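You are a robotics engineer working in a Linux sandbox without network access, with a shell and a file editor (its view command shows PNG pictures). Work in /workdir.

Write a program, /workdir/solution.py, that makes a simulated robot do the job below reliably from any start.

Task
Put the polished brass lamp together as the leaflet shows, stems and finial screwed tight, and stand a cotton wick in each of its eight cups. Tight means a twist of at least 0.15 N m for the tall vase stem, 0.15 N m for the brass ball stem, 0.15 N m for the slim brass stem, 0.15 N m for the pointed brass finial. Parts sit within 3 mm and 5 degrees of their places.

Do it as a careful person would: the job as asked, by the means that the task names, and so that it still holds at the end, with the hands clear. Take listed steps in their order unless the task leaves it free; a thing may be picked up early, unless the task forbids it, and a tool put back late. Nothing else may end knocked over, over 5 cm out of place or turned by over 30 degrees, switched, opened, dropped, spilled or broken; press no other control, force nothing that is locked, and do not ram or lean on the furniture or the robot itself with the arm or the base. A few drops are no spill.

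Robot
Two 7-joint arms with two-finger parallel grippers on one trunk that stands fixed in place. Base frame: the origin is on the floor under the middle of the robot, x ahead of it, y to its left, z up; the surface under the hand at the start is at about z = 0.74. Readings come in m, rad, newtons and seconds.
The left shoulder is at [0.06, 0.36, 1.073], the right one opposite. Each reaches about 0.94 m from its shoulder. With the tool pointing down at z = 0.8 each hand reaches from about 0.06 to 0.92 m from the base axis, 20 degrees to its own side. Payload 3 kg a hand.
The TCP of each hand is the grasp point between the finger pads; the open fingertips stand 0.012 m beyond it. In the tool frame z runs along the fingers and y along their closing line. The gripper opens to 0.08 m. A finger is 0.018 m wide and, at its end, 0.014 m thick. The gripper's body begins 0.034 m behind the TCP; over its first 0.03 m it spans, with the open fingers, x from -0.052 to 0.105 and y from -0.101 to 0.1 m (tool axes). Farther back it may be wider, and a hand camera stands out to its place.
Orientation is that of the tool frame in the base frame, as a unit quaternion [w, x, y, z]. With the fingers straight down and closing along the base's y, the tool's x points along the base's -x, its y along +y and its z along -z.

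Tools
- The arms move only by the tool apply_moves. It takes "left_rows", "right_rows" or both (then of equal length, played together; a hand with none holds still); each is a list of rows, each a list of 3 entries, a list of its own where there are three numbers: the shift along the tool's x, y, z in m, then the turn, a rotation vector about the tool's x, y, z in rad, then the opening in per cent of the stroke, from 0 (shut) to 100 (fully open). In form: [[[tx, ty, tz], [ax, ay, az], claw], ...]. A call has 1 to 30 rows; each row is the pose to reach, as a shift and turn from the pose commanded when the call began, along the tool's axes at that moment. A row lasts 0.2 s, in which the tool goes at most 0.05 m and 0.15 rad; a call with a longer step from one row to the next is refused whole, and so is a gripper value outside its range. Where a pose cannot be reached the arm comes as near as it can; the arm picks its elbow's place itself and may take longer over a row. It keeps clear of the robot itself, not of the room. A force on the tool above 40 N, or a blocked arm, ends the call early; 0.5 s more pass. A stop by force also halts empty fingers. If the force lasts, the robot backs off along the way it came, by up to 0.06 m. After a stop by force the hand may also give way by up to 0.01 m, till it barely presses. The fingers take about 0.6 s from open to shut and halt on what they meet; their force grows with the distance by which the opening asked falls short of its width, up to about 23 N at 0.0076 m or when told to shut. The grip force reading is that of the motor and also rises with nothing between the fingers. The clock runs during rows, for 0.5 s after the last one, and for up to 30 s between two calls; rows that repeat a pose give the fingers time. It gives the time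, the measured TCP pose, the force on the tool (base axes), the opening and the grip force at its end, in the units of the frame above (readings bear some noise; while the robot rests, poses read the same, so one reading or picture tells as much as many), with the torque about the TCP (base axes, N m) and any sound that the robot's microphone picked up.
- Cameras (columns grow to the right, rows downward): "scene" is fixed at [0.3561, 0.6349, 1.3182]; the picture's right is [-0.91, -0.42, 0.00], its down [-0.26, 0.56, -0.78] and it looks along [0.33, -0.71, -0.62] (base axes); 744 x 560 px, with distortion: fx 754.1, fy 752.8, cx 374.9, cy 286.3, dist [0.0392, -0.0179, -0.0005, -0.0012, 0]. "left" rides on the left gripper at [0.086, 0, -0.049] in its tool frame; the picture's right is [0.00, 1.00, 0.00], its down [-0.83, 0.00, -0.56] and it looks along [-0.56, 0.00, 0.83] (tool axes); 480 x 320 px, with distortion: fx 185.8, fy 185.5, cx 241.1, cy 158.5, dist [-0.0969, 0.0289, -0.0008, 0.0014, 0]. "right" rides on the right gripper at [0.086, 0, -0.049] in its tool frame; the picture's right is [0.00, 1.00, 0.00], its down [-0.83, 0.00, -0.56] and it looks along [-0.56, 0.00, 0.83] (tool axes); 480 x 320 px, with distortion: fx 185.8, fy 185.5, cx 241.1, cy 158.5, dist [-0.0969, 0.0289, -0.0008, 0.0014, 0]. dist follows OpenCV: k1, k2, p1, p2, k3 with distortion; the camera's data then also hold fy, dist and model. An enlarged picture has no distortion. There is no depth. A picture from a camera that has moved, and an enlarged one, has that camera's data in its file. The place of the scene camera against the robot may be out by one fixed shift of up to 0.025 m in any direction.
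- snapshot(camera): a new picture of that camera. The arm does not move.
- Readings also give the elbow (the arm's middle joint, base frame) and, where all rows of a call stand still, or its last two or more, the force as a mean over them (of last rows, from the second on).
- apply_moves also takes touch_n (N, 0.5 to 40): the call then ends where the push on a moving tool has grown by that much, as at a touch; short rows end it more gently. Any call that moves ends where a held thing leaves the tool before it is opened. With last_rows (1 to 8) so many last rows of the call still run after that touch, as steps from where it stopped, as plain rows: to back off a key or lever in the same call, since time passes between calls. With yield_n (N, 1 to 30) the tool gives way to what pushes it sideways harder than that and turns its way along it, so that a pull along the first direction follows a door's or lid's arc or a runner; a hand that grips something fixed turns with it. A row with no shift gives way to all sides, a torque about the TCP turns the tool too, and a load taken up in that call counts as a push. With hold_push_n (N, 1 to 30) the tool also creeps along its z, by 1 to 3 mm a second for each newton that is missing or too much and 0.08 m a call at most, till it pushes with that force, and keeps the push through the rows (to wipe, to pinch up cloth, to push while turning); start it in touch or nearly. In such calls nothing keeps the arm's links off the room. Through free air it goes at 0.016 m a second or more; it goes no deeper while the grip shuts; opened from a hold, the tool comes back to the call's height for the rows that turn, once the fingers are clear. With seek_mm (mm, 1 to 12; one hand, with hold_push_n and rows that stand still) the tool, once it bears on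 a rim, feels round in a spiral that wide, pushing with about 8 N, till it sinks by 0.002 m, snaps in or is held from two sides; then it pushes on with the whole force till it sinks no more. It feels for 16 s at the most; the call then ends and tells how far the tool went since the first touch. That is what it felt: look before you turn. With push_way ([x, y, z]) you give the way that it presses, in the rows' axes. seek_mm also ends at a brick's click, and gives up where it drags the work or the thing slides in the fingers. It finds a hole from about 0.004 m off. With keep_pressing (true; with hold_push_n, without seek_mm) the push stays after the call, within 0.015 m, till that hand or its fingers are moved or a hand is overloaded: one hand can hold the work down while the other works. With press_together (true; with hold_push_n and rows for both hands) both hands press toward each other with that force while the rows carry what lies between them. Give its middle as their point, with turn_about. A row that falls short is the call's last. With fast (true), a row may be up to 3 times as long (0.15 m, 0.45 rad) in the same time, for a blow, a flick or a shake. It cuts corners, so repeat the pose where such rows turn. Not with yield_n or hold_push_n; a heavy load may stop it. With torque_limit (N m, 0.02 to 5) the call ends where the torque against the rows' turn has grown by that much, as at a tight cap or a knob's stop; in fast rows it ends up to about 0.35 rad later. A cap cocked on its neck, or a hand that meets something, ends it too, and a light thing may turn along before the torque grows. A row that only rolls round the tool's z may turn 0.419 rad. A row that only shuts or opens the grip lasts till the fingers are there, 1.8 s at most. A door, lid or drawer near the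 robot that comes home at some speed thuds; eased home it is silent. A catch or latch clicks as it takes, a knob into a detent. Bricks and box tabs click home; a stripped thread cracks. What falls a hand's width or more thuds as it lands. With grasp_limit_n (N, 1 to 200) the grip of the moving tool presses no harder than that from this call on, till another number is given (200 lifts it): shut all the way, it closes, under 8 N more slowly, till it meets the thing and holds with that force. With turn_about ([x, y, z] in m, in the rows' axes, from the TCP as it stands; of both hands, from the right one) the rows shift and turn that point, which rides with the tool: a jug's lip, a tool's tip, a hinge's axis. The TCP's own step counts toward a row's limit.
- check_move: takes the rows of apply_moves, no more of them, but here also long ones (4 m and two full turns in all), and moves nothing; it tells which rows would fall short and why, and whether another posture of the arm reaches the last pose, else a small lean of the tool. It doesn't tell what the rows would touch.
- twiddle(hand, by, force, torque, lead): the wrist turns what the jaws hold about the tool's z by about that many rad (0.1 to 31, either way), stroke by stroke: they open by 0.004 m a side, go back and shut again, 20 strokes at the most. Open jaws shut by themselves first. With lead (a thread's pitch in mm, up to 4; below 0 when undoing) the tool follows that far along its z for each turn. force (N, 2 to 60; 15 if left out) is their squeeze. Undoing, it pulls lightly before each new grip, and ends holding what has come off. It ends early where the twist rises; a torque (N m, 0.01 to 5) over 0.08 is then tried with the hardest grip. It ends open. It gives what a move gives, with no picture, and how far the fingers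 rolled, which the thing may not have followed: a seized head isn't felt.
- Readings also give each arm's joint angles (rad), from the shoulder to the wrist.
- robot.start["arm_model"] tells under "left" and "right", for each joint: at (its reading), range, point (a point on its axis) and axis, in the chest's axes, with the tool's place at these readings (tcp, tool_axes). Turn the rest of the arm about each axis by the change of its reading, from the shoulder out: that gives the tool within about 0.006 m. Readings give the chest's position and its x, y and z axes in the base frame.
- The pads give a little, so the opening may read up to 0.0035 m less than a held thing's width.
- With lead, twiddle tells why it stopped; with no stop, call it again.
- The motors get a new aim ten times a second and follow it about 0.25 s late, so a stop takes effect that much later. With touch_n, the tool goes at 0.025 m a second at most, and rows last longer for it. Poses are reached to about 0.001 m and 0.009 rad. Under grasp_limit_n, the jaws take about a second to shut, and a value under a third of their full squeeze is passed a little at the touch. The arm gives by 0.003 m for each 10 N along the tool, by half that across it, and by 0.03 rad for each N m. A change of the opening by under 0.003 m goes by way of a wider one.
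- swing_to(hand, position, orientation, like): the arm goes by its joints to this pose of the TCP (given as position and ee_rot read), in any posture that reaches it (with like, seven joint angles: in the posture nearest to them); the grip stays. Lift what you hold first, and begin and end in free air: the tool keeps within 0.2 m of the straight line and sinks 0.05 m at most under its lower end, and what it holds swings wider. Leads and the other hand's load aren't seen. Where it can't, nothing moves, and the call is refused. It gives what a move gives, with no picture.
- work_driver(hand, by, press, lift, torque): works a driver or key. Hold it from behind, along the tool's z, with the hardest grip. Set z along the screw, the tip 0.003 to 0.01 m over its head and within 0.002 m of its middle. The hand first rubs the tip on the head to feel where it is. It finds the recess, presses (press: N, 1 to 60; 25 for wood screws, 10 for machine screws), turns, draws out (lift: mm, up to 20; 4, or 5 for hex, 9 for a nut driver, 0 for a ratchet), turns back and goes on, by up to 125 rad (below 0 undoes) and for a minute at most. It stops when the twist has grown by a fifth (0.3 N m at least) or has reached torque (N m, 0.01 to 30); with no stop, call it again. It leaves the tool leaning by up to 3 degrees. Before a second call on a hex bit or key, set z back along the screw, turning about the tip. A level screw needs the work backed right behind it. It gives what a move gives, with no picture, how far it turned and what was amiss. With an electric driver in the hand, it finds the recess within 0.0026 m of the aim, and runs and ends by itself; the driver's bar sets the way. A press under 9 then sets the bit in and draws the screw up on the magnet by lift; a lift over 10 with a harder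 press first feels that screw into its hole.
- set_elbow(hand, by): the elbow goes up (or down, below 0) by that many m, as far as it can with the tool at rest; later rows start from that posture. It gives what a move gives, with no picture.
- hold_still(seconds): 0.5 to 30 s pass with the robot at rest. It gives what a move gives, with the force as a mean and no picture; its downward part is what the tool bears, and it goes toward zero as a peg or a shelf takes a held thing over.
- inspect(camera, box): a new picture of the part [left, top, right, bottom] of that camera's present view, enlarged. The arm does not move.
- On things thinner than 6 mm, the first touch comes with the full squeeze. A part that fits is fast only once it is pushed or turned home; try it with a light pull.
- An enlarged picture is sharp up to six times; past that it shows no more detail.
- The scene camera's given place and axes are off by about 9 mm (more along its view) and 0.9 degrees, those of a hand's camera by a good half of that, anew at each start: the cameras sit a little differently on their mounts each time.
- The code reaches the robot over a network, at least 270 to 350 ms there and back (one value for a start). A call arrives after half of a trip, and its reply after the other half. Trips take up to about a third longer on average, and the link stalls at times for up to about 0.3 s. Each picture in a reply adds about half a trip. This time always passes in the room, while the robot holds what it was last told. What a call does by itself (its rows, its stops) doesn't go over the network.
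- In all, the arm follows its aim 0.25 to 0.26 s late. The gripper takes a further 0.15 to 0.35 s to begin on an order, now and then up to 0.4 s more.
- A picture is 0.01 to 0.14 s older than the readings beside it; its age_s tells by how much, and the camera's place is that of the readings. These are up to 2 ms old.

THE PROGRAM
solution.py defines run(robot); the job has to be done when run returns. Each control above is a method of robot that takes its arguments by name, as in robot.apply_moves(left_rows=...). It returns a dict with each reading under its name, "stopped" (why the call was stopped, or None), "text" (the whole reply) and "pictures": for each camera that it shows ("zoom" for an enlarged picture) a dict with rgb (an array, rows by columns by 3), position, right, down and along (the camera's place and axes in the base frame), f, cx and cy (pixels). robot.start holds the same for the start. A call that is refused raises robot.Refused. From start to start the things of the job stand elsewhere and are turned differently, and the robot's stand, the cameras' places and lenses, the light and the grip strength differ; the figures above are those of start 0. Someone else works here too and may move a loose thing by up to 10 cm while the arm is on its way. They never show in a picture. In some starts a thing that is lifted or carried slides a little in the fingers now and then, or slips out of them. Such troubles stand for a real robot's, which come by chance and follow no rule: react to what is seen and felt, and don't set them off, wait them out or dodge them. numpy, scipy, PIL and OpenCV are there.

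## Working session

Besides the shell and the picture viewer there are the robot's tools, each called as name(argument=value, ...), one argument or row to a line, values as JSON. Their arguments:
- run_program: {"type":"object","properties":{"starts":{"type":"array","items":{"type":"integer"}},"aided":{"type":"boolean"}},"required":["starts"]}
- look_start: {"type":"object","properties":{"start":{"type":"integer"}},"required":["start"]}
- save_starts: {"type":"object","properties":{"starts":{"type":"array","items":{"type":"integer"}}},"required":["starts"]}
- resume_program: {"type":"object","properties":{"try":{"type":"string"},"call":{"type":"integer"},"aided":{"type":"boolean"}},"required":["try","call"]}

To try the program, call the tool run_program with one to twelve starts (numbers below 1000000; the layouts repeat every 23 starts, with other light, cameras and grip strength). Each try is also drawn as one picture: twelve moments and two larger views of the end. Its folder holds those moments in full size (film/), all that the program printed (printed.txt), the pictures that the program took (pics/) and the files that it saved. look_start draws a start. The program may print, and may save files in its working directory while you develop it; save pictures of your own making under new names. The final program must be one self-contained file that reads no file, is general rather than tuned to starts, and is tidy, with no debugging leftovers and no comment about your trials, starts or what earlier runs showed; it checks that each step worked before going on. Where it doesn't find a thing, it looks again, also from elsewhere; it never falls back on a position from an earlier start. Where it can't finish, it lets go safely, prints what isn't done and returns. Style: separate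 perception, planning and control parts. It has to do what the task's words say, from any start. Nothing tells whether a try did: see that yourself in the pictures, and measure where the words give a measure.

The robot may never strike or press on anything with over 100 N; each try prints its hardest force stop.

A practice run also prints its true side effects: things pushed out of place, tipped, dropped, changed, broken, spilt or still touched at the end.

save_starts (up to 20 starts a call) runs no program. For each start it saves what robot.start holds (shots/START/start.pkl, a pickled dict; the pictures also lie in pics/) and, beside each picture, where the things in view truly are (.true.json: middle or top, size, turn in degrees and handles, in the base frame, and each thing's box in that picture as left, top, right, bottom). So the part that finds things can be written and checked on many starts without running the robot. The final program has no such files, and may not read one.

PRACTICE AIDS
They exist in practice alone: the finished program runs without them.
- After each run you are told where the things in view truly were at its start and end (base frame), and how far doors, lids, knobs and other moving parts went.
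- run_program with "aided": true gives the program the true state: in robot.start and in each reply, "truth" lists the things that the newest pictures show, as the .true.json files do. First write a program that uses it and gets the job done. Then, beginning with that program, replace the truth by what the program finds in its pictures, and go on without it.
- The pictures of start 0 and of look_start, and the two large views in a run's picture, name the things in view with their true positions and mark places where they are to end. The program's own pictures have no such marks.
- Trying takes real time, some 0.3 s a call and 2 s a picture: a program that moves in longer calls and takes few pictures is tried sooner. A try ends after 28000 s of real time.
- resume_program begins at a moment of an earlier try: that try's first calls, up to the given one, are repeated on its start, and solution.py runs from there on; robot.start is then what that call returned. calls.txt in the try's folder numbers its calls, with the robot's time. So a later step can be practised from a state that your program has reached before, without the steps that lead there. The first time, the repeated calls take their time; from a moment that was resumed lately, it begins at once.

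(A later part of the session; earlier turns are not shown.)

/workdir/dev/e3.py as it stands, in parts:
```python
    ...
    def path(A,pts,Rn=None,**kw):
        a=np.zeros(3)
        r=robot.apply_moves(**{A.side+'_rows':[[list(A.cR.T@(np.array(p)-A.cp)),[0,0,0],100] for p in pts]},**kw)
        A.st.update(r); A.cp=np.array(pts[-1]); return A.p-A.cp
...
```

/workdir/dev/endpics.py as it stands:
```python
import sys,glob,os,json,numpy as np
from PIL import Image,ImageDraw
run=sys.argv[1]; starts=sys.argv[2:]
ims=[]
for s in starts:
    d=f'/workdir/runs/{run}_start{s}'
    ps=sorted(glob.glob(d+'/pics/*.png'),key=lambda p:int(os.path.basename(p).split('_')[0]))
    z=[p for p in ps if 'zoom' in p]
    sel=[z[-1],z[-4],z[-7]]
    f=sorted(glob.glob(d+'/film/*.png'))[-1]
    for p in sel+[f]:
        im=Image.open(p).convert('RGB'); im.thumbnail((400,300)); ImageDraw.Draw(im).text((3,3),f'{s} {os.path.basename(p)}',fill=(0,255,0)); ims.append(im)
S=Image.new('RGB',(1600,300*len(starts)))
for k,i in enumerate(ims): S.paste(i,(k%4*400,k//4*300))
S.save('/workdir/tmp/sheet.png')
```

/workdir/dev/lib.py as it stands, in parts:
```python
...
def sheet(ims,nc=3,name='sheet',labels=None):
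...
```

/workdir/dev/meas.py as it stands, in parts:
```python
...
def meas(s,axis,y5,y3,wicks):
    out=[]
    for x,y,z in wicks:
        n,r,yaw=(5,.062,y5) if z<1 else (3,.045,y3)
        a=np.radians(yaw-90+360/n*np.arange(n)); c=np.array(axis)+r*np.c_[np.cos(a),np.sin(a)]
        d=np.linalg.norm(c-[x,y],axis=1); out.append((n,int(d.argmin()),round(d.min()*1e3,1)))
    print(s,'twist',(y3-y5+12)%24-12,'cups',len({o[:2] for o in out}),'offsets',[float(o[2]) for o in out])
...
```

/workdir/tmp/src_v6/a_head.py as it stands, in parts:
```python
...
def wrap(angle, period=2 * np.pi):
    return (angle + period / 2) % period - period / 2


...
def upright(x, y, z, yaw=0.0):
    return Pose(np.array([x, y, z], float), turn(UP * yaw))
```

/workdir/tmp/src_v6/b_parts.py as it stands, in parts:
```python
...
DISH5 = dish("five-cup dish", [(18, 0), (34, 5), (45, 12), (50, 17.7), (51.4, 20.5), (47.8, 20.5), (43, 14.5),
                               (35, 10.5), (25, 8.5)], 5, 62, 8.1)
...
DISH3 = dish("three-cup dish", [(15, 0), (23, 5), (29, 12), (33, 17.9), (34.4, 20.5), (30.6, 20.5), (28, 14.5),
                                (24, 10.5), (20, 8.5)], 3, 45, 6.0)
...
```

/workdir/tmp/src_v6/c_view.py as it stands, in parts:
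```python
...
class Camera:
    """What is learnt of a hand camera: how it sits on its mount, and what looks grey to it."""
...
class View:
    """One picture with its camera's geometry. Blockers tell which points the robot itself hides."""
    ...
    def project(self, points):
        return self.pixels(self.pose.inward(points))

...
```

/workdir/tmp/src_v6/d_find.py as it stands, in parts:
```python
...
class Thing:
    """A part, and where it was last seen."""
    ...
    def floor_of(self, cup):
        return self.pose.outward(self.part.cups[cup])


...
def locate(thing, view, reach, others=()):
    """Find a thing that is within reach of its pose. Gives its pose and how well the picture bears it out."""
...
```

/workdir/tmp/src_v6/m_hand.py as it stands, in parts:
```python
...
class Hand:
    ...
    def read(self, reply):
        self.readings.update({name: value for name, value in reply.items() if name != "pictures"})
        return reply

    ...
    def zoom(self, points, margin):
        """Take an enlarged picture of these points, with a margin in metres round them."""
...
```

run_program(
  starts=[115,117,119,120,122,123],
)

```text
start 115: the program ran to its end; ended at 2181 s after 833 calls; force stops 0; side effects: none; picture: runs/029_start115/film.png
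truly, at the start (base frame, m): brass lamp foot middle [0.703, -0.046, 0.778], turned 88.0 degrees; brass bell collar middle [0.826, -0.012, 0.75], turned -114.0 degrees; flat brass ring middle [0.486, -0.163, 0.747], turned 147.0 degrees; five-cup oil dish middle [0.764, 0.134, 0.754], turned -99.0 degrees; three-cup oil dish middle [0.543, 0.207, 0.754], turned -91.0 degrees; cotton wick middle [0.504, -0.076, 0.757], turned -7.0 degrees; cotton wick middle [0.573, 0.017, 0.757], turned -133.0 degrees; cotton wick middle [0.826, -0.106, 0.757], turned 127.0 degrees; cotton wick middle [0.609, -0.21, 0.757], turned -118.0 degrees; cotton wick middle [0.775, -0.411, 0.757], turned 78.0 degrees; cotton wick middle [0.648, -0.169, 0.757], turned -34.0 degrees; cotton wick middle [0.512, -0.423, 0.757], turned 128.0 degrees; cotton wick middle [0.688, -0.219, 0.757], turned -98.0 degrees; tall vase stem middle [0.598, 0.082, 0.785], turned 120.0 degrees; brass ball stem middle [0.444, -0.051, 0.779], turned -139.0 degrees; slim brass stem middle [0.544, 0.308, 0.79], turned 11.0 degrees
truly, at the end (base frame, m): brass lamp foot middle [0.642, -0.02, 0.778], turned 75.0 degrees; brass bell collar middle [0.642, -0.02, 0.795], turned 83.0 degrees; flat brass ring middle [0.642, -0.019, 0.877], turned 125.0 degrees; five-cup oil dish middle [0.635, -0.019, 0.938], turned -87.0 degrees; three-cup oil dish middle [0.63, -0.021, 1.028], turned -87.0 degrees; cotton wick middle [0.619, 0.039, 0.956], turned -29.0 degrees; cotton wick middle [0.58, -0.022, 0.956], turned -85.0 degrees; cotton wick middle [0.663, 0.021, 1.046], turned -123.0 degrees; cotton wick middle [0.626, -0.078, 0.956], turned -139.0 degrees; cotton wick middle [0.666, -0.058, 1.046], turned 48.0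 degrees; cotton wick middle [0.689, 0.02, 0.956], turned -76.0 degrees; cotton wick middle [0.596, -0.023, 1.046], turned -171.0 degrees; cotton wick middle [0.693, -0.053, 0.956], turned -69.0 degrees; tall vase stem middle [0.642, -0.02, 0.85], turned 97.0 degrees; brass ball stem middle [0.642, -0.02, 0.923], turned -135.0 degrees; slim brass stem middle [0.642, -0.02, 1.002], turned -26.0 degrees
The tall vase stem is tight at 0.25 N m.
The ball stem is tight at 0.25 N m.
The slim stem is tight at 0.25 N m.
The finial is 3 mm off its place in the fingers.
Setback: the finial does not go over the stud.
The finial is tight at 0.25 N m.
The lamp is together and has a wick in each cup.

start 117: the program ran to its end; ended at 1918 s after 661 calls; force stops 0; side effects: none; picture: runs/029_start117/film.png
truly, at the start (base frame, m): brass lamp foot middle [0.824, -0.047, 0.778], turned -83.0 degrees; brass bell collar middle [0.602, 0.007, 0.75], turned 98.0 degrees; flat brass ring middle [0.512, -0.224, 0.747], turned 105.0 degrees; five-cup oil dish middle [0.812, 0.12, 0.754], turned -90.0 degrees; three-cup oil dish middle [0.631, 0.234, 0.754], turned -88.0 degrees; cotton wick middle [0.637, -0.176, 0.757], turned -145.0 degrees; cotton wick middle [0.664, -0.288, 0.757], turned -102.0 degrees; cotton wick middle [0.81, -0.233, 0.761], turned -38.0 degrees; cotton wick middle [0.565, -0.402, 0.757], turned 39.0 degrees; cotton wick middle [0.598, -0.255, 0.757], turned -57.0 degrees; cotton wick middle [0.641, -0.051, 0.757], turned 171.0 degrees; cotton wick middle [0.495, -0.41, 0.757], turned -29.0 degrees; cotton wick middle [0.723, -0.356, 0.757], turned 145.0 degrees; tall vase stem middle [0.668, -0.366, 0.785], turned -161.0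 degrees; brass ball stem middle [0.694, -0.231, 0.779], turned -177.0 degrees; slim brass stem middle [0.666, 0.118, 0.79], turned 178.0 degrees
truly, at the end (base frame, m): brass lamp foot middle [0.501, 0.08, 0.778], turned -93.0 degrees; brass bell collar middle [0.502, 0.079, 0.795], turned 79.0 degrees; flat brass ring middle [0.501, 0.079, 0.877], turned 155.0 degrees; five-cup oil dish middle [0.498, 0.085, 0.938], turned -151.0 degrees; three-cup oil dish middle [0.49, 0.078, 1.028], turned -82.0 degrees; cotton wick middle [0.543, 0.125, 0.956], turned -140.0 degrees; cotton wick middle [0.441, 0.068, 0.956], turned -66.0 degrees; cotton wick middle [0.495, 0.018, 0.956], turned -34.0 degrees; cotton wick middle [0.529, 0.044, 1.046], turned 8.0 degrees; cotton wick middle [0.472, 0.134, 0.956], turned -23.0 degrees; cotton wick middle [0.557, 0.053, 0.956], turned -154.0 degrees; cotton wick middle [0.456, 0.074, 1.046], turned 151.0 degrees; cotton wick middle [0.518, 0.122, 1.046], turned 175.0 degrees; tall vase stem middle [0.501, 0.08, 0.85], turned -139.0 degrees; brass ball stem middle [0.501, 0.08, 0.923], turned -171.0 degrees; slim brass stem middle [0.501, 0.08, 1.002], turned 177.0 degrees
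The tall vase stem is tight at 0.25 N m.
The ball stem is tight at 0.25 N m.
A wick of the five-cup dish is astray in its cup.
The slim stem is tight at 0.25 N m.
The finial is tight at 0.25 N m.
The lamp is together and has a wick in each cup.

start 119: the program ran to its end; ended at 1811 s after 619 calls; force stops 0; side effects: none; picture: runs/029_start119/film.png
truly, at the start (base frame, m): brass lamp foot middle [0.654, 0.044, 0.778], turned 89.0 degrees; brass bell collar middle [0.547, 0.241, 0.75], turned 137.0 degrees; flat brass ring middle [0.391, -0.001, 0.747], turned -33.0 degrees; five-cup oil dish middle [0.713, 0.245, 0.754], turned -85.0 degrees; three-cup oil dish middle [0.46, 0.443, 0.754], turned 111.0 degrees; cotton wick middle [0.752, 0.075, 0.757], turned 133.0 degrees; cotton wick middle [0.805, -0.192, 0.757], turned 153.0 degrees; cotton wick middle [0.769, 0.121, 0.757], turned -103.0 degrees; cotton wick middle [0.448, -0.098, 0.757], turned 94.0 degrees; cotton wick middle [0.5, 0.12, 0.757], turned 81.0 degrees; cotton wick middle [0.565, -0.189, 0.757], turned -80.0 degrees; cotton wick middle [0.681, -0.182, 0.761], turned -150.0 degrees; cotton wick middle [0.679, -0.218, 0.761], turned -176.0 degrees; tall vase stem middle [0.487, -0.163, 0.785], turned -62.0 degrees; brass ball stem middle [0.532, -0.056, 0.779], turned -85.0 degrees; slim brass stem middle [0.85, 0.348, 0.79], turned -100.0 degrees
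truly, at the end (base frame, m): brass lamp foot middle [0.631, 0.03, 0.778], turned 88.0 degrees; brass bell collar middle [0.632, 0.03, 0.795], turned 116.0 degrees; flat brass ring middle [0.631, 0.03, 0.877], turned -15.0 degrees; five-cup oil dish middle [0.624, 0.03, 0.938], turned -90.0 degrees; three-cup oil dish middle [0.643, 0.028, 1.028], turned 80.0 degrees; cotton wick middle [0.61, 0.088, 0.956], turned 59.0 degrees; cotton wick middle [0.602, -0.006, 1.046], turned -147.0 degrees; cotton wick middle [0.616, 0.073, 1.046], turned -72.0 degrees; cotton wick middle [0.568, 0.029, 0.956], turned 101.0 degrees; cotton wick middle [0.681, 0.066, 0.956], turned 77.0 degrees; cotton wick middle [0.676, 0.022, 1.046], turned -90.0 degrees; cotton wick middle [0.612, -0.028, 0.956], turned 167.0 degrees; cotton wick middle [0.681, -0.005, 0.956], turned -159.0 degrees; tall vase stem middle [0.631, 0.03, 0.85], turned -66.0 degrees; brass ball stem middle [0.631, 0.03, 0.923], turned -102.0 degrees; slim brass stem middle [0.631, 0.03, 1.002], turned -145.0 degrees
The tall vase stem is tight at 0.25 N m.
The ball stem is tight at 0.25 N m.
The slim stem is tight at 0.25 N m.
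The finial is tight at 0.25 N m.
The lamp is together and has a wick in each cup.

start 120: the program ran to its end; ended at 1719 s after 634 calls; force stops 0; side effects: none; picture: runs/029_start120/film.png
truly, at the start (base frame, m): brass lamp foot middle [0.594, 0.021, 0.778], turned 158.0 degrees; brass bell collar middle [0.728, 0.064, 0.75], turned 1.0 degrees; flat brass ring middle [0.411, -0.026, 0.747], turned 27.0 degrees; five-cup oil dish middle [0.649, 0.288, 0.754], turned -93.0 degrees; three-cup oil dish middle [0.434, 0.2, 0.754], turned -79.0 degrees; cotton wick middle [0.424, -0.106, 0.757], turned 179.0 degrees; cotton wick middle [0.614, -0.154, 0.757], turned 118.0 degrees; cotton wick middle [0.741, -0.328, 0.761], turned 157.0 degrees; cotton wick middle [0.817, -0.292, 0.757], turned 117.0 degrees; cotton wick middle [0.566, -0.243, 0.757], turned 150.0 degrees; cotton wick middle [0.667, -0.102, 0.757], turned -86.0 degrees; cotton wick middle [0.5, -0.18, 0.757], turned 123.0 degrees; cotton wick middle [0.55, -0.097, 0.757], turned -101.0 degrees; tall vase stem middle [0.756, -0.025, 0.785], turned -26.0 degrees; brass ball stem middle [0.376, -0.159, 0.779], turned 166.0 degrees; slim brass stem middle [0.808, 0.28, 0.79], turned -15.0 degrees
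truly, at the end (base frame, m): brass lamp foot middle [0.59, 0.051, 0.778], turned 150.0 degrees; brass bell collar middle [0.59, 0.051, 0.795], turned -8.0 degrees; flat brass ring middle [0.59, 0.05, 0.877], turned 46.0 degrees; five-cup oil dish middle [0.587, 0.056, 0.938], turned -146.0 degrees; three-cup oil dish middle [0.578, 0.052, 1.028], turned -98.0 degrees; cotton wick middle [0.556, 0.103, 0.956], turned -161.0 degrees; cotton wick middle [0.607, 0.009, 1.046], turned 137.0 degrees; cotton wick middle [0.617, 0.086, 1.046], turned 171.0 degrees; cotton wick middle [0.649, 0.03, 0.956], turned 164.0 degrees; cotton wick middle [0.589, -0.01, 0.956], turned 123.0 degrees; cotton wick middle [0.628, 0.1, 0.956], turned -131.0 degrees; tall vase stem middle [0.59, 0.051, 0.85], turned -35.0 degrees; brass ball stem middle [0.59, 0.051, 0.923], turned -178.0 degrees; pointed brass finial middle [0.59, 0.051, 1.074], turned -95.0 degrees; long-stemmed strainer middle [0.534, -0.437, 0.801], turned 90.0 degrees; white sock middle [0.482, 0.569, 0.748]
The tall vase stem is tight at 0.25 N m.
The ball stem is tight at 0.25 N m.
The slim stem is tight at 0.25 N m.
The finial is tight at 0.25 N m.
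Setback: the five-cup dish can't be made out.
The lamp is together and has a wick in each cup.

start 122: the program ran to its end; ended at 1981 s after 720 calls; force stops 0; side effects: none; picture: runs/029_start122/film.png
truly, at the start (base frame, m): brass lamp foot middle [0.612, -0.046, 0.778], turned 2.0 degrees; brass bell collar middle [0.412, 0.051, 0.75], turned 4.0 degrees; flat brass ring middle [0.472, -0.277, 0.747], turned -37.0 degrees; five-cup oil dish middle [0.711, 0.185, 0.754], turned -86.0 degrees; three-cup oil dish middle [0.461, 0.199, 0.754], turned 157.0 degrees; cotton wick middle [0.471, 0.053, 0.757], turned 38.0 degrees; cotton wick middle [0.735, 0.008, 0.757], turned -83.0 degrees; cotton wick middle [0.488, 0.008, 0.757], turned 78.0 degrees; cotton wick middle [0.878, -0.299, 0.757], turned 170.0 degrees; cotton wick middle [0.73, -0.066, 0.757], turned 12.0 degrees; cotton wick middle [0.741, -0.169, 0.761], turned -26.0 degrees; cotton wick middle [0.8, -0.318, 0.757], turned 67.0 degrees; cotton wick middle [0.541, -0.181, 0.757], turned 21.0 degrees; tall vase stem middle [0.592, 0.172, 0.785], turned -152.0 degrees; brass ball stem middle [0.731, -0.436, 0.779], turned -72.0 degrees; slim brass stem middle [0.79, 0.342, 0.79], turned 5.0 degrees
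truly, at the end (base frame, m): brass lamp foot middle [0.631, -0.008, 0.778], turned -4.0 degrees; brass bell collar middle [0.63, -0.009, 0.795], turned 9.0 degrees; flat brass ring middle [0.631, -0.008, 0.877], turned -19.0 degrees; five-cup oil dish middle [0.624, -0.008, 0.938], turned -92.0 degrees; three-cup oil dish middle [0.637, 0.001, 1.028], turned 142.0 degrees; cotton wick middle [0.613, 0.051, 0.956], turned 41.0 degrees; cotton wick middle [0.658, 0.028, 1.046], turned 47.0 degrees; cotton wick middle [0.681, 0.026, 0.956], turned 92.0 degrees; cotton wick middle [0.679, -0.046, 0.956], turned -53.0 degrees; cotton wick middle [0.609, -0.066, 0.956], turned 38.0 degrees; cotton wick middle [0.648, -0.05, 1.046], turned -63.0 degrees; cotton wick middle [0.568, -0.006, 0.956], turned -5.0 degrees; tall vase stem middle [0.631, -0.008, 0.85], turned -180.0 degrees; brass ball stem middle [0.631, -0.008, 0.923], turned -42.0 degrees; slim brass stem middle [0.631, -0.008, 1.002], turned -50.0 degrees; pointed brass finial middle [0.631, -0.008, 1.074], turned -167.0 degrees
The cotton wick is 3 mm off its place in the fingers.
The tall vase stem is tight at 0.25 N m.
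The ball stem is tight at 0.25 N m.
The slim stem is tight at 0.25 N m.
The finial is tight at 0.25 N m.
Not done: the three-cup dish is turned off its place.

start 123: the program ran to its end; ended at 2117 s after 781 calls; force stops 0; side effects: none; picture: runs/029_start123/film.png
truly, at the start (base frame, m): brass lamp foot middle [0.645, -0.042, 0.778], turned 92.0 degrees; brass bell collar middle [0.519, 0.152, 0.75], turned 132.0 degrees; flat brass ring middle [0.463, -0.138, 0.747], turned -160.0 degrees; five-cup oil dish middle [0.763, 0.298, 0.754], turned 93.0 degrees; three-cup oil dish middle [0.551, 0.352, 0.754], turned -35.0 degrees; cotton wick middle [0.749, 0.016, 0.757], turned 7.0 degrees; cotton wick middle [0.799, -0.239, 0.757], turned -97.0 degrees; cotton wick middle [0.518, -0.06, 0.757], turned 15.0 degrees; cotton wick middle [0.597, -0.223, 0.757], turned -5.0 degrees; cotton wick middle [0.626, -0.303, 0.757], turned -33.0 degrees; cotton wick middle [0.789, -0.016, 0.757], turned 39.0 degrees; cotton wick middle [0.691, -0.407, 0.757], turned 82.0 degrees; cotton wick middle [0.622, -0.187, 0.757], turned -175.0 degrees; tall vase stem middle [0.393, -0.039, 0.785], turned 147.0 degrees; brass ball stem middle [0.518, -0.343, 0.779], turned 77.0 degrees; slim brass stem middle [0.388, 0.179, 0.79], turned -75.0 degrees
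truly, at the end (base frame, m): brass lamp foot middle [0.651, -0.001, 0.778], turned 85.0 degrees; brass bell collar middle [0.652, -0.001, 0.795], turned -141.0 degrees; flat brass ring middle [0.651, 0.0, 0.877], turned -161.0 degrees; five-cup oil dish middle [0.656, -0.002, 0.938], turned 77.0 degrees; three-cup oil dish middle [0.64, -0.006, 1.028], turned -69.0 degrees; cotton wick middle [0.683, 0.053, 0.956], turned 37.0 degrees; cotton wick middle [0.657, -0.062, 0.956], turned -86.0 degrees; cotton wick middle [0.61, 0.045, 0.956], turned -15.0 degrees; cotton wick middle [0.594, -0.026, 0.956], turned 36.0 degrees; cotton wick middle [0.658, 0.044, 1.046], turned -12.0 degrees; cotton wick middle [0.686, -0.029, 1.046], turned 110.0 degrees; cotton wick middle [0.609, -0.018, 1.046], turned 37.0 degrees; cotton wick middle [0.712, -0.014, 0.956], turned 175.0 degrees; tall vase stem middle [0.651, -0.001, 0.85], turned 150.0 degrees; brass ball stem middle [0.651, -0.001, 0.923], turned 132.0 degrees; slim brass stem middle [0.651, -0.001, 1.002], turned -87.0 degrees
The cotton wick is 5 mm off its place in the fingers.
The tall vase stem is tight at 0.25 N m.
The ball stem is tight at 0.25 N m.
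The slim stem is tight at 0.25 N m.
Setback: the three-cup dish has slipped out of the fingers.
The finial is tight at 0.25 N m.
Setback: the cotton wick has slipped out of the fingers.
The cotton wick is 3 mm off its place in the fingers.
The lamp is together and has a wick in each cup.
```

```bash
cd /workdir && python dev/endpics.py 029 115 117 119 120 122 123 && cd dev && python - <<'E'
from meas import meas
meas(115,(.642,-.02),-87,-87,[(.619,.039,.956),(.58,-.022,.956),(.663,.021,1.046),(.626,-.078,.956),(.666,-.058,1.046),(.689,.02,.956),(.596,-.023,1.046),(.693,-.053,.956)])
meas(117,(.501,.08),-151,-82,[(.543,.125,.956),(.441,.068,.956),(.495,.018,.956),(.529,.044,1.046),(.472,.134,.956),(.557,.053,.956),(.456,.074,1.046),(.518,.122,1.046)])
meas(119,(.631,.03),-90,80,[(.61,.088,.956),(.602,-.006,1.046),(.616,.073,1.046),(.568,.029,.956),(.681,.066,.956),(.676,.022,1.046),(.612,-.028,.956),(.681,-.005,.956)])
meas(120,(.59,.051),-146,-98,[(.556,.103,.956),(.607,.009,1.046),(.617,.086,1.046),(.649,.03,.956),(.589,-.01,.956),(.628,.1,.956)])
meas(122,(.631,-.008),-92,142,[(.613,.051,.956),(.658,.028,1.046),(.681,.026,.956),(.679,-.046,.956),(.609,-.066,.956),(.648,-.05,1.046),(.568,-.006,.956)])
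meas(123,(.651,-.001),77,-69,[(.683,.053,.956),(.657,-.062,.956),(.61,.045,.956),(.594,-.026,.956),(.658,.044,1.046),(.686,-.029,1.046),(.609,-.018,1.046),(.712,-.014,.956)])
E
```

```text
115 twist 0 cups 8 offsets [1.4, 1.2, 1.1, 1.9, 0.6, 1.5, 1.2, 1.3]
117 twist -3 cups 8 offsets [0.4, 0.9, 1.6, 0.6, 1.1, 0.8, 0.5, 0.3]
119 twist 2 cups 8 offsets [2.1, 1.5, 0.8, 1.4, 0.5, 0.7, 1.0, 1.5]
120 twist 0 cups 6 offsets [0.9, 0.3, 0.8, 0.8, 1.5, 0.2]
122 twist -6 cups 7 offsets [1.1, 0.9, 1.6, 0.9, 0.8, 0.3, 1.1]
123 twist -2 cups 8 offsets [0.9, 1.0, 0.9, 0.8, 0.6, 0.3, 0.9, 1.1]
```

View /workdir/tmp/sheet.png

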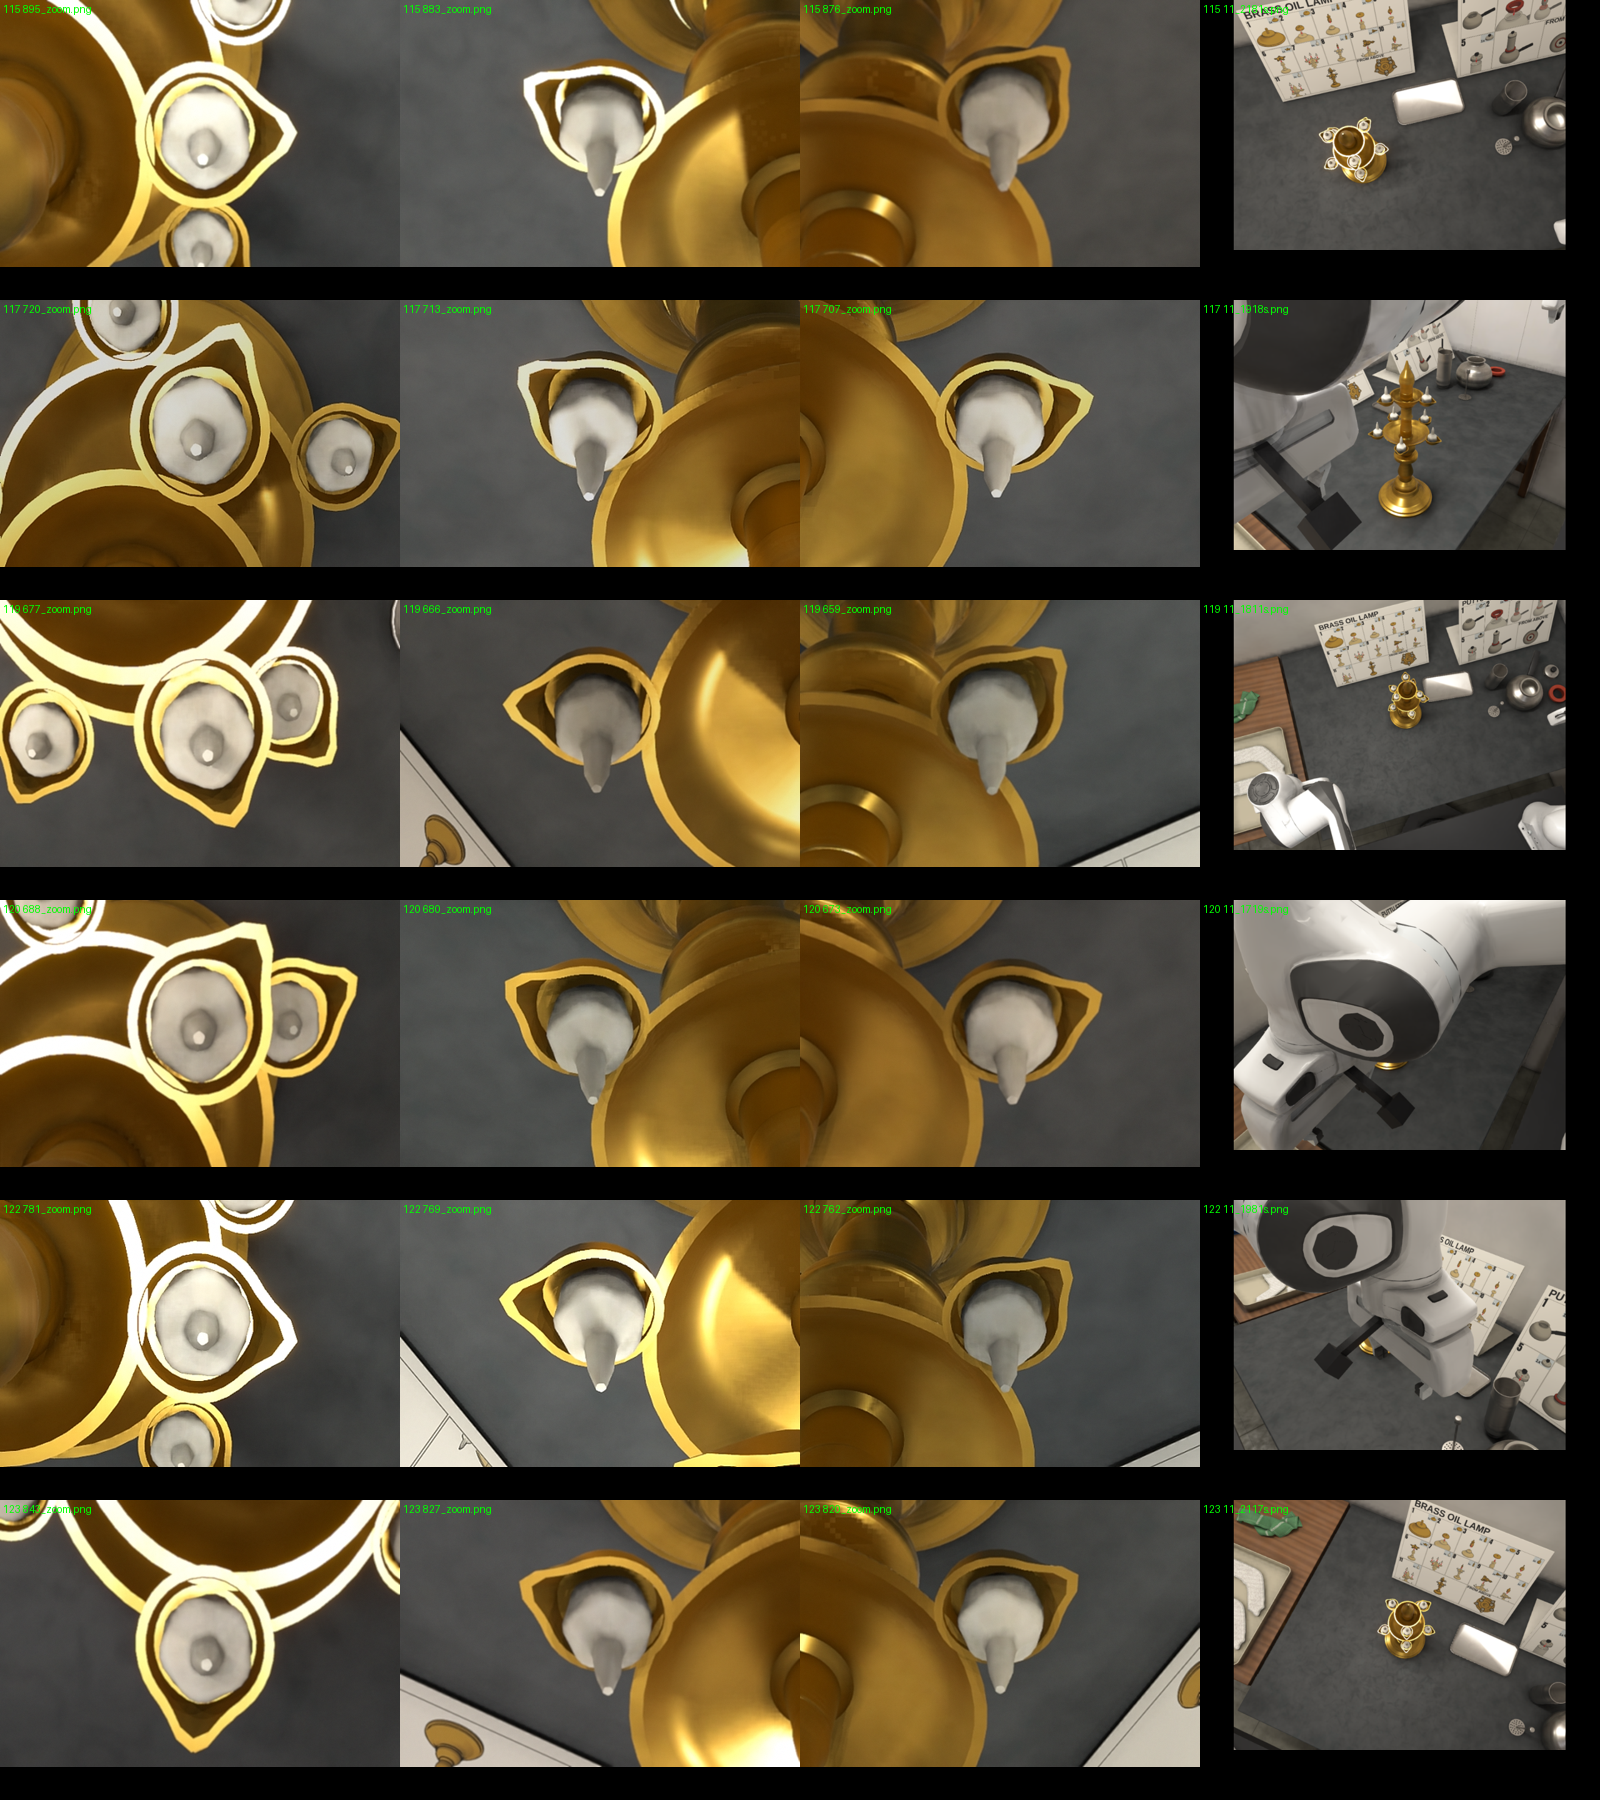

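```bash
cd /workdir && grep -n twiddle runs/029_start122/calls.txt | cut -d: -f2 | tr '\n' ';'; echo; ls runs/029_start122/pics | grep png | tail -120 | sed 's/_zoom.png//' | tr '\n' ' '; echo; cat runs/029_start122/pics/$(ls runs/029_start122/pics | grep json | tail -1); echo; grep -n "^class View" -A40 src/c_view.py; grep -n "^def locate" -A22 src/d_find.py; grep -n "^def fit_rims" -A36 src/*.py | cut -d- -f3-
```

```text
309 693.0 s twiddle;311 721.8 s twiddle;313 736.3 s twiddle;360 900.5 s twiddle;362 929.9 s twiddle;364 944.3 s twiddle;529 1334.8 s twiddle;531 1363.1 s twiddle;533 1377.7 s twiddle;614 1628.4 s twiddle;616 1685.5 s twiddle;618 1737.2 s twiddle;620 1751.5 s twiddle;
396 398 405 417 420 422 425 429 430 432 438 441 443 446 450 451 453 454 459 461 463 466 471 472 474 475 482 485 487 490 494 495 498 499 504 506 508 511 515 516 518 519 524 526 528 532 536 537 539 540 545 548 550 553 557 558 560 565 575 581 592 597 602 604 610 612 614 618 620 623 627 628 630 634 641 644 646 649 653 654 656 660 669 683 685 687 690 693 696 700 701 703 704 709 712 714 717 722 723 725 726 731 733 735 739 743 744 746 747 752 754 756 760 762 765 767 769 773 778 781 
{"position": [0.6689, -0.0377, 1.2547], "right": [0.4985, -0.8669, -0.0018], "down": [-0.7166, -0.4134, 0.5617], "along": [-0.4877, -0.2788, -0.8274], "f": 1090.8, "cx": 235.4, "cy": 764.2, "age_s": 0.097}
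24:class View:
25-    """One picture with its camera's geometry. Blockers tell which points the robot itself hides."""
26-
27-    def __init__(self, picture, camera, blockers=()):
28-        self.camera = camera
29-        self.blockers = blockers
30-        self.rgb = picture["rgb"]
31-        self.size = np.array(self.rgb.shape[1::-1])
32-        axes = np.array([picture["right"], picture["down"], picture["along"]], float).T
33-        self.stated = Pose(np.array(picture["position"], float), Rotation.from_matrix(axes).as_matrix())
34-        self.focal = np.array([picture["f"], picture.get("fy", picture["f"])], float)
35-        self.centre = np.array([picture["cx"], picture["cy"]], float)
36-        self.dist = np.array(picture.get("dist", np.zeros(5)), float)
37-
38-    @property
39-    def pose(self):
40-        return self.stated @ self.camera.mount
41-
42-    def pixels(self, local):
43-        """Project points given in the camera's own frame."""
44-        depth = np.maximum(local[..., 2], 1e-4)
45-        x, y = np.clip(local[..., 0] / depth, -3, 3), np.clip(local[..., 1] / depth, -3, 3)
46-        if self.dist.any():
47-            k1, k2, p1, p2, k3 = self.dist
48-            square = x * x + y * y
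49-            gain = 1 + square * (k1 + square * (k2 + square * k3))
50-            x, y = (x * gain + 2 * p1 * x * y + p2 * (square + 2 * x * x),
51-                    y * gain + p1 * (square + 2 * y * y) + 2 * p2 * x * y)
52-        return np.stack([x, y], -1) * self.focal + self.centre
53-
54-    def project(self, points):
55-        return self.pixels(self.pose.inward(points))
56-
57-    def rays(self, pixels):
58-        """The ways in which these pixels look, in the base frame."""
59-        matrix = np.array([[self.focal[0], 0, self.centre[0]], [0, self.focal[1], self.centre[1]], [0, 0, 1]])
60-        flat = cv2.undistortPointsIter(np.array(pixels, float).reshape(-1, 1, 2), matrix, self.dist, None, None,
61-                                       (cv2.TERM_CRITERIA_COUNT, 20, 0))[:, 0]
62-        return unit(np.c_[flat, np.ones(len(flat))] @ self.pose.axes.T).reshape(*np.shape(pixels)[:-1], 3)
63-
64-    def onto_level(self, pixel, height):
239:def locate(thing, view, reach, others=()):
240-    """Find a thing that is within reach of its pose. Gives its pose and how well the picture bears it out."""
241-    part = thing.part
242-    starts = [thing.pose, thing.pose.shifted(slide_edges(thing.model, view, reach, others))]
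243-    if part is not WICK:
244-        turned = postures(part, thing.pose.at, False)
245-        if thing.fallen:
246-            turned = [nudged(thing.pose, np.r_[0, 0, 0, UP * yaw], part.balance) for yaw in np.arange(-3, 4) * 0.1]
247-        starts.append(best_match(part, turned, [view], reach)[1])
248-    rocking = [np.r_[0, 0, 0, 0.15 * np.cross(UP, thing.pose.axes[:, 2])]] * int(thing.fallen)
249-    results = []
250-    for start in starts:
251-        pose, support = fit(Model(part.solids, start), [view], [*SLIDING, *rocking], 2.5 * MM, others, part.balance)
252-        results.append((pose, support, min(1.0, looks_right(Model(part.solids, pose), part, view, others) / 0.6)))
253-    pose, support, colour = max(results, key=lambda result: result[1] * result[2])
254-    if part.cups:
255-        pose, support = fit_rims(Model(part.solids, pose), view, 4 * MM, np.arange(-12, 13) * 0.013, others)
256-    return pose, support * colour
257-
258-
259-def enough(part):
260-    """The least support by which a part counts as seen. A dish's model lacks the spouts, and a wick's is very plain."""
261-    return 0.38 if part.cups else 0.5 if part is WICK else 0.45
src/d_find.py:218:def fit_rims(model, view, reach, turns, others=()):
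    """Fit a dish. A rim's two edges are easily taken for each other, so all small shifts are tried in these turns."""
    points, normals, _ = model.edges(view, others)
    if len(points) < 10:
        return model.pose, 0.0
    every = 1 + len(points) // 200
    steps = np.linspace(-reach, reach, 1 + 2 * round(reach / (0.6 * MM)))
    shifts = np.array([(x, y, 0) for x in steps for y in steps])
    shrink = min(1.0, 1 / (0.45 * MM * view.scale(model.pose.outward(points.mean(0)))))
    slopes = slopes_of(cv2.resize(view.features, None, fx=shrink, fy=shrink, interpolation=cv2.INTER_AREA))
    options = []
    for angle in turns:
        pose = nudged(model.pose, np.r_[0, 0, 0, UP * angle])
        pixels = (view.project(pose.outward(points[::every]) + shifts[:, None]) + 0.5) * shrink - 0.5
        found = sample(slopes.reshape(*slopes.shape[:2], 4), pixels).reshape(len(shifts), -1, 2, 2)
        scores = squareness(found, normals[::every], 0.01).sum(1)
        options.append((scores.max(), pose.shifted(shifts[scores.argmax()])))
    start = Model(model.solids, max(options, key=lambda option: option[0])[1])
    return fit(start, [view], SLIDING if len(turns) > 1 else SLIDING[:2] * 0.3, 1.2 * MM, others)


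def locate(thing, view, reach, others=()):
    """Find a thing that is within reach of its pose. Gives its pose and how well the picture bears it out."""
    part = thing.part
    starts = [thing.pose, thing.pose.shifted(slide_edges(thing.model, view, reach, others))]
    if part is not WICK:
        turned = postures(part, thing.pose.at, False)
        if thing.fallen:
            turned = [nudged(thing.pose, np.r_[0, 0, 0, UP * yaw], part.balance) for yaw in np.arange(-3, 4) * 0.1]
        starts.append(best_match(part, turned, [view], reach)[1])
    rocking = [np.r_[0, 0, 0, 0.15 * np.cross(UP, thing.pose.axes[:, 2])]] * int(thing.fallen)
    results = []
    for start in starts:
        pose, support = fit(Model(part.solids, start), [view], [*SLIDING, *rocking], 2.5 * MM, others, part.balance)
        results.append((pose, support, min(1.0, looks_right(Model(part.solids, pose), part, view, others) / 0.6)))
    pose, support, colour = max(results, key=lambda result: result[1] * result[2])
    if part.cups:
```

```bash
cd /workdir && cat > dev/y1.py <<'E'
exec(open('/workdir/dev/lib.py').read())
import json
def pv(p):
    j=json.load(open(p[:-4]+'.json')); j['rgb']=np.array(Image.open(p).convert('RGB')); return View(j,Camera())
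def trace(run,ax,y5,y3,lo,hi):
    ims=[];lab=[]
    for p in sorted(glob.glob(f'/workdir/runs/{run}/pics/*zoom.png')):
        n=int(os.path.basename(p).split('_')[0])
        if not lo<=n<=hi: continue
        v=pv(p); out=[]
        for part,z,y in ((DISH5,.924,y5),(DISH3,1.014,y3)):
            t=Thing(part,upright(*ax,z,np.radians(y-90)))
            px=v.project(np.array([t.floor_of(c) for c in range(len(part.cups))]))
            if ((px>0)&(px<v.size)).all(1).sum()<3: continue
            pose,s=locate(t,v,.01)
            if s>.4: out.append(f'{part.name[:5]} {np.degrees(wrap(pose.yaw-t.pose.yaw,2*np.pi/len(part.cups))):+.1f} ({s:.2f})')
        if out: print(n,out); ims.append(v.rgb); lab.append(f'{n} {out}')
    return ims,lab
if __name__=='__main__':
    ims,lab=trace('029_start122',(.631,-.008),-92,142,560,781); sheet([cv2.resize(i,(400,267)) for i in ims[:16]],4,labels=lab)
E
python dev/y1.py; for d in runs/026_start*; do echo "== $d"; awk '/^> PART three/{f=1} f' $d/log.txt | grep -E "^> (sight three|sight five|confirm|screwed|PART|rest)" | sed -E 's/^> sight (....)[^P]*P\[[^]]*\]\[ *[-0-9.]+ +[-0-9.]+ +([-0-9.]+) *\].*/\1\2/; s/^> (screwed|PART|rest) (....).*/|\1/' | tr '\n' ' '; echo; done
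```

```text
597 ['five- -0.3 (0.46)']
628 ['five- +1.7 (0.42)']
653 ['three +5.5 (0.81)']
654 ['five- -0.1 (0.42)', 'three +5.5 (0.83)']
656 ['three +5.5 (0.69)']
660 ['three +5.5 (0.52)']
685 ['five- -0.1 (0.49)']
687 ['three -0.2 (0.68)']
754 ['five- -0.2 (0.48)']
756 ['three +0.1 (0.56)']
== runs/026_start69
|PART thre59.2 thre59.3 |rest thre62.8 |PART thre62.8 |rest |screwed > confirm five-cup_dish[659.2 -21.3 924. ] P[659.5 -21.9 924. ][ 0.   0.  39.1] 0.7748 > confirm three-cup_dish[ 659.5  -21.9 1014. ] P[ 660.1  -22.5 1014. ][ 0.   0.  62.7] 0.8172 thre62.8 thre62.8 thre62.8 > confirm five-cup_dish[661.2 -22.1 924. ] P[659.4 -21.9 924. ][ 0.   0.  39.1] 0.7553 > confirm three-cup_dish[ 659.4  -21.9 1014. ] P[ 660.3  -22.4 1014. ][ 0.   0.  62.9] 0.7879 
== runs/026_start71
|PART thre69.9 thre69.9 |rest thre90.6 |PART thre90.6 thre90.6 |rest thre86.9 |PART thre87. |rest |screwed > confirm five-cup_dish[498.6  77.7 924. ] P[498.2  79.5 924. ][ 0.   0.  39.2] 0.6584 > confirm three-cup_dish[ 498.2   79.5 1014. ] P[ 498.2   79.  1014. ][ 0.   0.  88.9] 0.6523 thre88.8 thre88.8 thre88.8 > confirm five-cup_dish[498.9  77.7 924. ] P[498.1  79.7 924. ][ 0.   0.  39.2] 0.6539 > confirm three-cup_dish[ 498.1   79.7 1014. ] P[ 498.5   79.1 1014. ][ 0.   0.  88.9] 0.7179 
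== runs/026_start73
|PART thre21.5 thre21.4 |rest thre-12.1 |PART thre-12.1 |rest |screwed > confirm five-cup_dish[628.4  31.4 924. ] P[628.1  31.3 924. ][ 0.  0. 36.] 0.5415 > confirm three-cup_dish[ 628.1   31.3 1014. ] P[ 628.3   31.6 1014. ][  0.    0.  -11.4] 0.5345 thre-11.5 thre-11.3 thre-11.4 > confirm five-cup_dish[627.6  30.8 924. ] P[628.6  31.2 924. ][ 0.   0.  36.1] 0.5075 > confirm three-cup_dish[ 628.6   31.2 1014. ] P[ 628.5   31.9 1014. ][  0.    0.  -11.3] 0.6091 
== runs/026_start74
|PART thre71.2 thre71.3 |rest thre52.1 |PART thre52.2 |rest |screwed > confirm five-cup_dish[588.7  49.8 924. ] P[588.5  50.7 924. ][ 0.  0. 52.] 0.4761 > confirm three-cup_dish[ 588.5   50.7 1014. ] P[ 589.5   50.6 1014. ][ 0.   0.  53.9] 0.7031 thre53.8 thre53.8 thre53.8 > confirm five-cup_dish[590.5  49.5 924. ] P[588.1  51.  924. ][ 0.  0. 52.] 0.5172 > confirm three-cup_dish[ 588.1   51.  1014. ] P[ 589.5   50.5 1014. ][ 0.   0.  53.9] 0.6898 
== runs/026_start75
|PART thre3.2 thre3.1 |rest thre-36.7 |PART thre-36.7 |rest |screwed > confirm five-cup_dish[616.2 -27.6 924. ] P[615.3 -25.5 924. ][ 0.   0.  35.5] 0.6545 > confirm three-cup_dish[ 615.3  -25.5 1014. ] P[ 615.2  -25.4 1014. ][  0.    0.  -35.9] 0.839 thre-36.1 thre-36.1 thre-36.1 > confirm five-cup_dish[614.5 -25.9 924. ] P[615.8 -25.3 924. ][ 0.   0.  35.4] 0.7982 > confirm three-cup_dish[ 615.8  -25.3 1014. ] P[ 615.1  -25.2 1014. ][  0.   0. -36.] 0.7617 
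== runs/026_start77
|PART thre-5.4 thre-5.3 |rest thre-47.6 |PART thre-47.5 |rest |screwed > confirm five-cup_dish[651.2   4.  924. ] P[647.6   6.6 924. ][  0.    0.  -23.7] 0.623 > confirm three-cup_dish[ 647.6    6.6 1014. ] P[ 646.9    6.6 1014. ][  0.    0.  -45.8] 0.7297 thre-46.2 thre73.8 thre-46.2 > confirm five-cup_dish[647.4   4.8 924. ] P[647.8   6.8 924. ][  0.    0.  -23.7] 0.5759 > confirm three-cup_dish[ 647.8    6.8 1014. ] P[ 647.6    6.6 1014. ][  0.    0.  -45.9] 0.7596 
== runs/026_start78
|PART thre16.2 thre16.2 |rest thre-6.7 |PART thre-6.7 |rest |screwed > confirm five-cup_dish[620.2 -49.5 924. ] P[619.8 -48.6 924. ][  0.    0.  -30.5] 0.768 > confirm three-cup_dish[ 619.8  -48.6 1014. ] P[ 619.3  -48.6 1014. ][ 0.   0.  -7.2] 0.8359 thre-7.2 thre-7.3 thre-7.5 > confirm five-cup_dish[620.5 -47.9 924. ] P[619.8 -48.4 924. ][  0.    0.  -30.5] 0.8094 > confirm three-cup_dish[ 619.8  -48.4 1014. ] P[ 619.8  -48.2 1014. ][ 0.   0.  -7.3] 0.8523 
== runs/026_start82
|PART thre84.5 thre84.6 |rest thre63.9 |PART thre63.9 |rest |screwed > confirm five-cup_dish[628.9 -40.6 924. ] P[627.8 -41.  924. ][ 0.   0.  39.7] 0.6825 > confirm three-cup_dish[ 627.8  -41.  1014. ] P[ 627.   -41.3 1014. ][ 0.   0.  60.9] 0.706 thre61.1 thre61.2 thre61.1 > confirm five-cup_dish[628.3 -40.8 924. ] P[628.  -41.1 924. ][ 0.   0.  39.6] 0.6581 > confirm three-cup_dish[ 628.   -41.1 1014. ] P[ 627.7  -41.1 1014. ][ 0.  0. 61.] 0.7067 
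== runs/026_start83
|PART thre0.5 thre0.5 |rest thre-23.6 |PART thre-23.4 |rest |screwed > confirm five-cup_dish[661.1  -1.8 924. ] P[659.3  -1.6 924. ][  0.    0.  -23.2] 0.6136 > confirm three-cup_dish[ 659.3   -1.6 1014. ] P[ 659.3   -0.8 1014. ][  0.    0.  -24.1] 0.6883 thre-24.1 thre-24.1 thre-24. > confirm five-cup_dish[660.2  -0.5 924. ] P[659.1  -1.9 924. ][  0.    0.  -23.3] 0.652 > confirm three-cup_dish[ 659.1   -1.9 1014. ] P[ 659.5    0.1 1014. ][  0.    0.  -24.1] 0.712 
== runs/026_start85
|PART thre60.7 thre60.7 |rest |rest thre-12.5 |PART thre-12.4 |rest |screwed > confirm five-cup_dish[538.5  51.8 924. ] P[538.7  52.9 924. ][ 0.   0.  35.1] 0.5805 > confirm three-cup_dish[ 538.7   52.9 1014. ] P[ 537.9   53.2 1014. ][  0.    0.  -13.2] 0.6428 thre-12.9 thre-12.8 thre-12.9 > confirm five-cup_dish[538.9  52.9 924. ] P[538.1  53.5 924. ][ 0.   0.  35.1] 0.5341 > confirm three-cup_dish[ 538.1   53.5 1014. ] P[ 538.1   53.3 1014. ][  0.    0.  -13.2] 0.6834 
== runs/026_start86
|PART thre60.2 thre60.3 |rest |rest thre64.1 |PART thre64. |rest |screwed > confirm five-cup_dish[657.6 -12.3 924. ] P[655.7 -13.1 924. ][ 0.   0.  40.2] 0.6617 > confirm three-cup_dish[ 655.7  -13.1 1014. ] P[ 655.9  -13.4 1014. ][ 0.  0. 64.] 0.7634 thre64.1 thre64.1 thre64. > confirm five-cup_dish[657.2 -12.3 924. ] P[655.6 -13.4 924. ][ 0.   0.  40.2] 0.6403 > confirm three-cup_dish[ 655.6  -13.4 1014. ] P[ 655.8  -13.4 1014. ][ 0.   0.  64.1] 0.756 
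== runs/026_start88
|PART thre92.4 thre92.5 |rest thre59.1 |PART thre59. |rest |screwed > confirm five-cup_dish[635.8   7.9 924. ] P[633.6   7.6 924. ][  0.    0.  -13.4] 0.666 > confirm three-cup_dish[ 633.6    7.6 1014. ] P[ 634.8    8.  1014. ][ 0.  0. 60.] 0.7512 thre59.7 thre59.9 thre59.8 > confirm five-cup_dish[636.4   6.2 924. ] P[633.6   8.5 924. ][  0.    0.  -13.1] 0.6417 > confirm three-cup_dish[ 633.6    8.5 1014. ] P[ 634.6    8.5 1014. ][ 0.  0. 60.] 0.6585 
```

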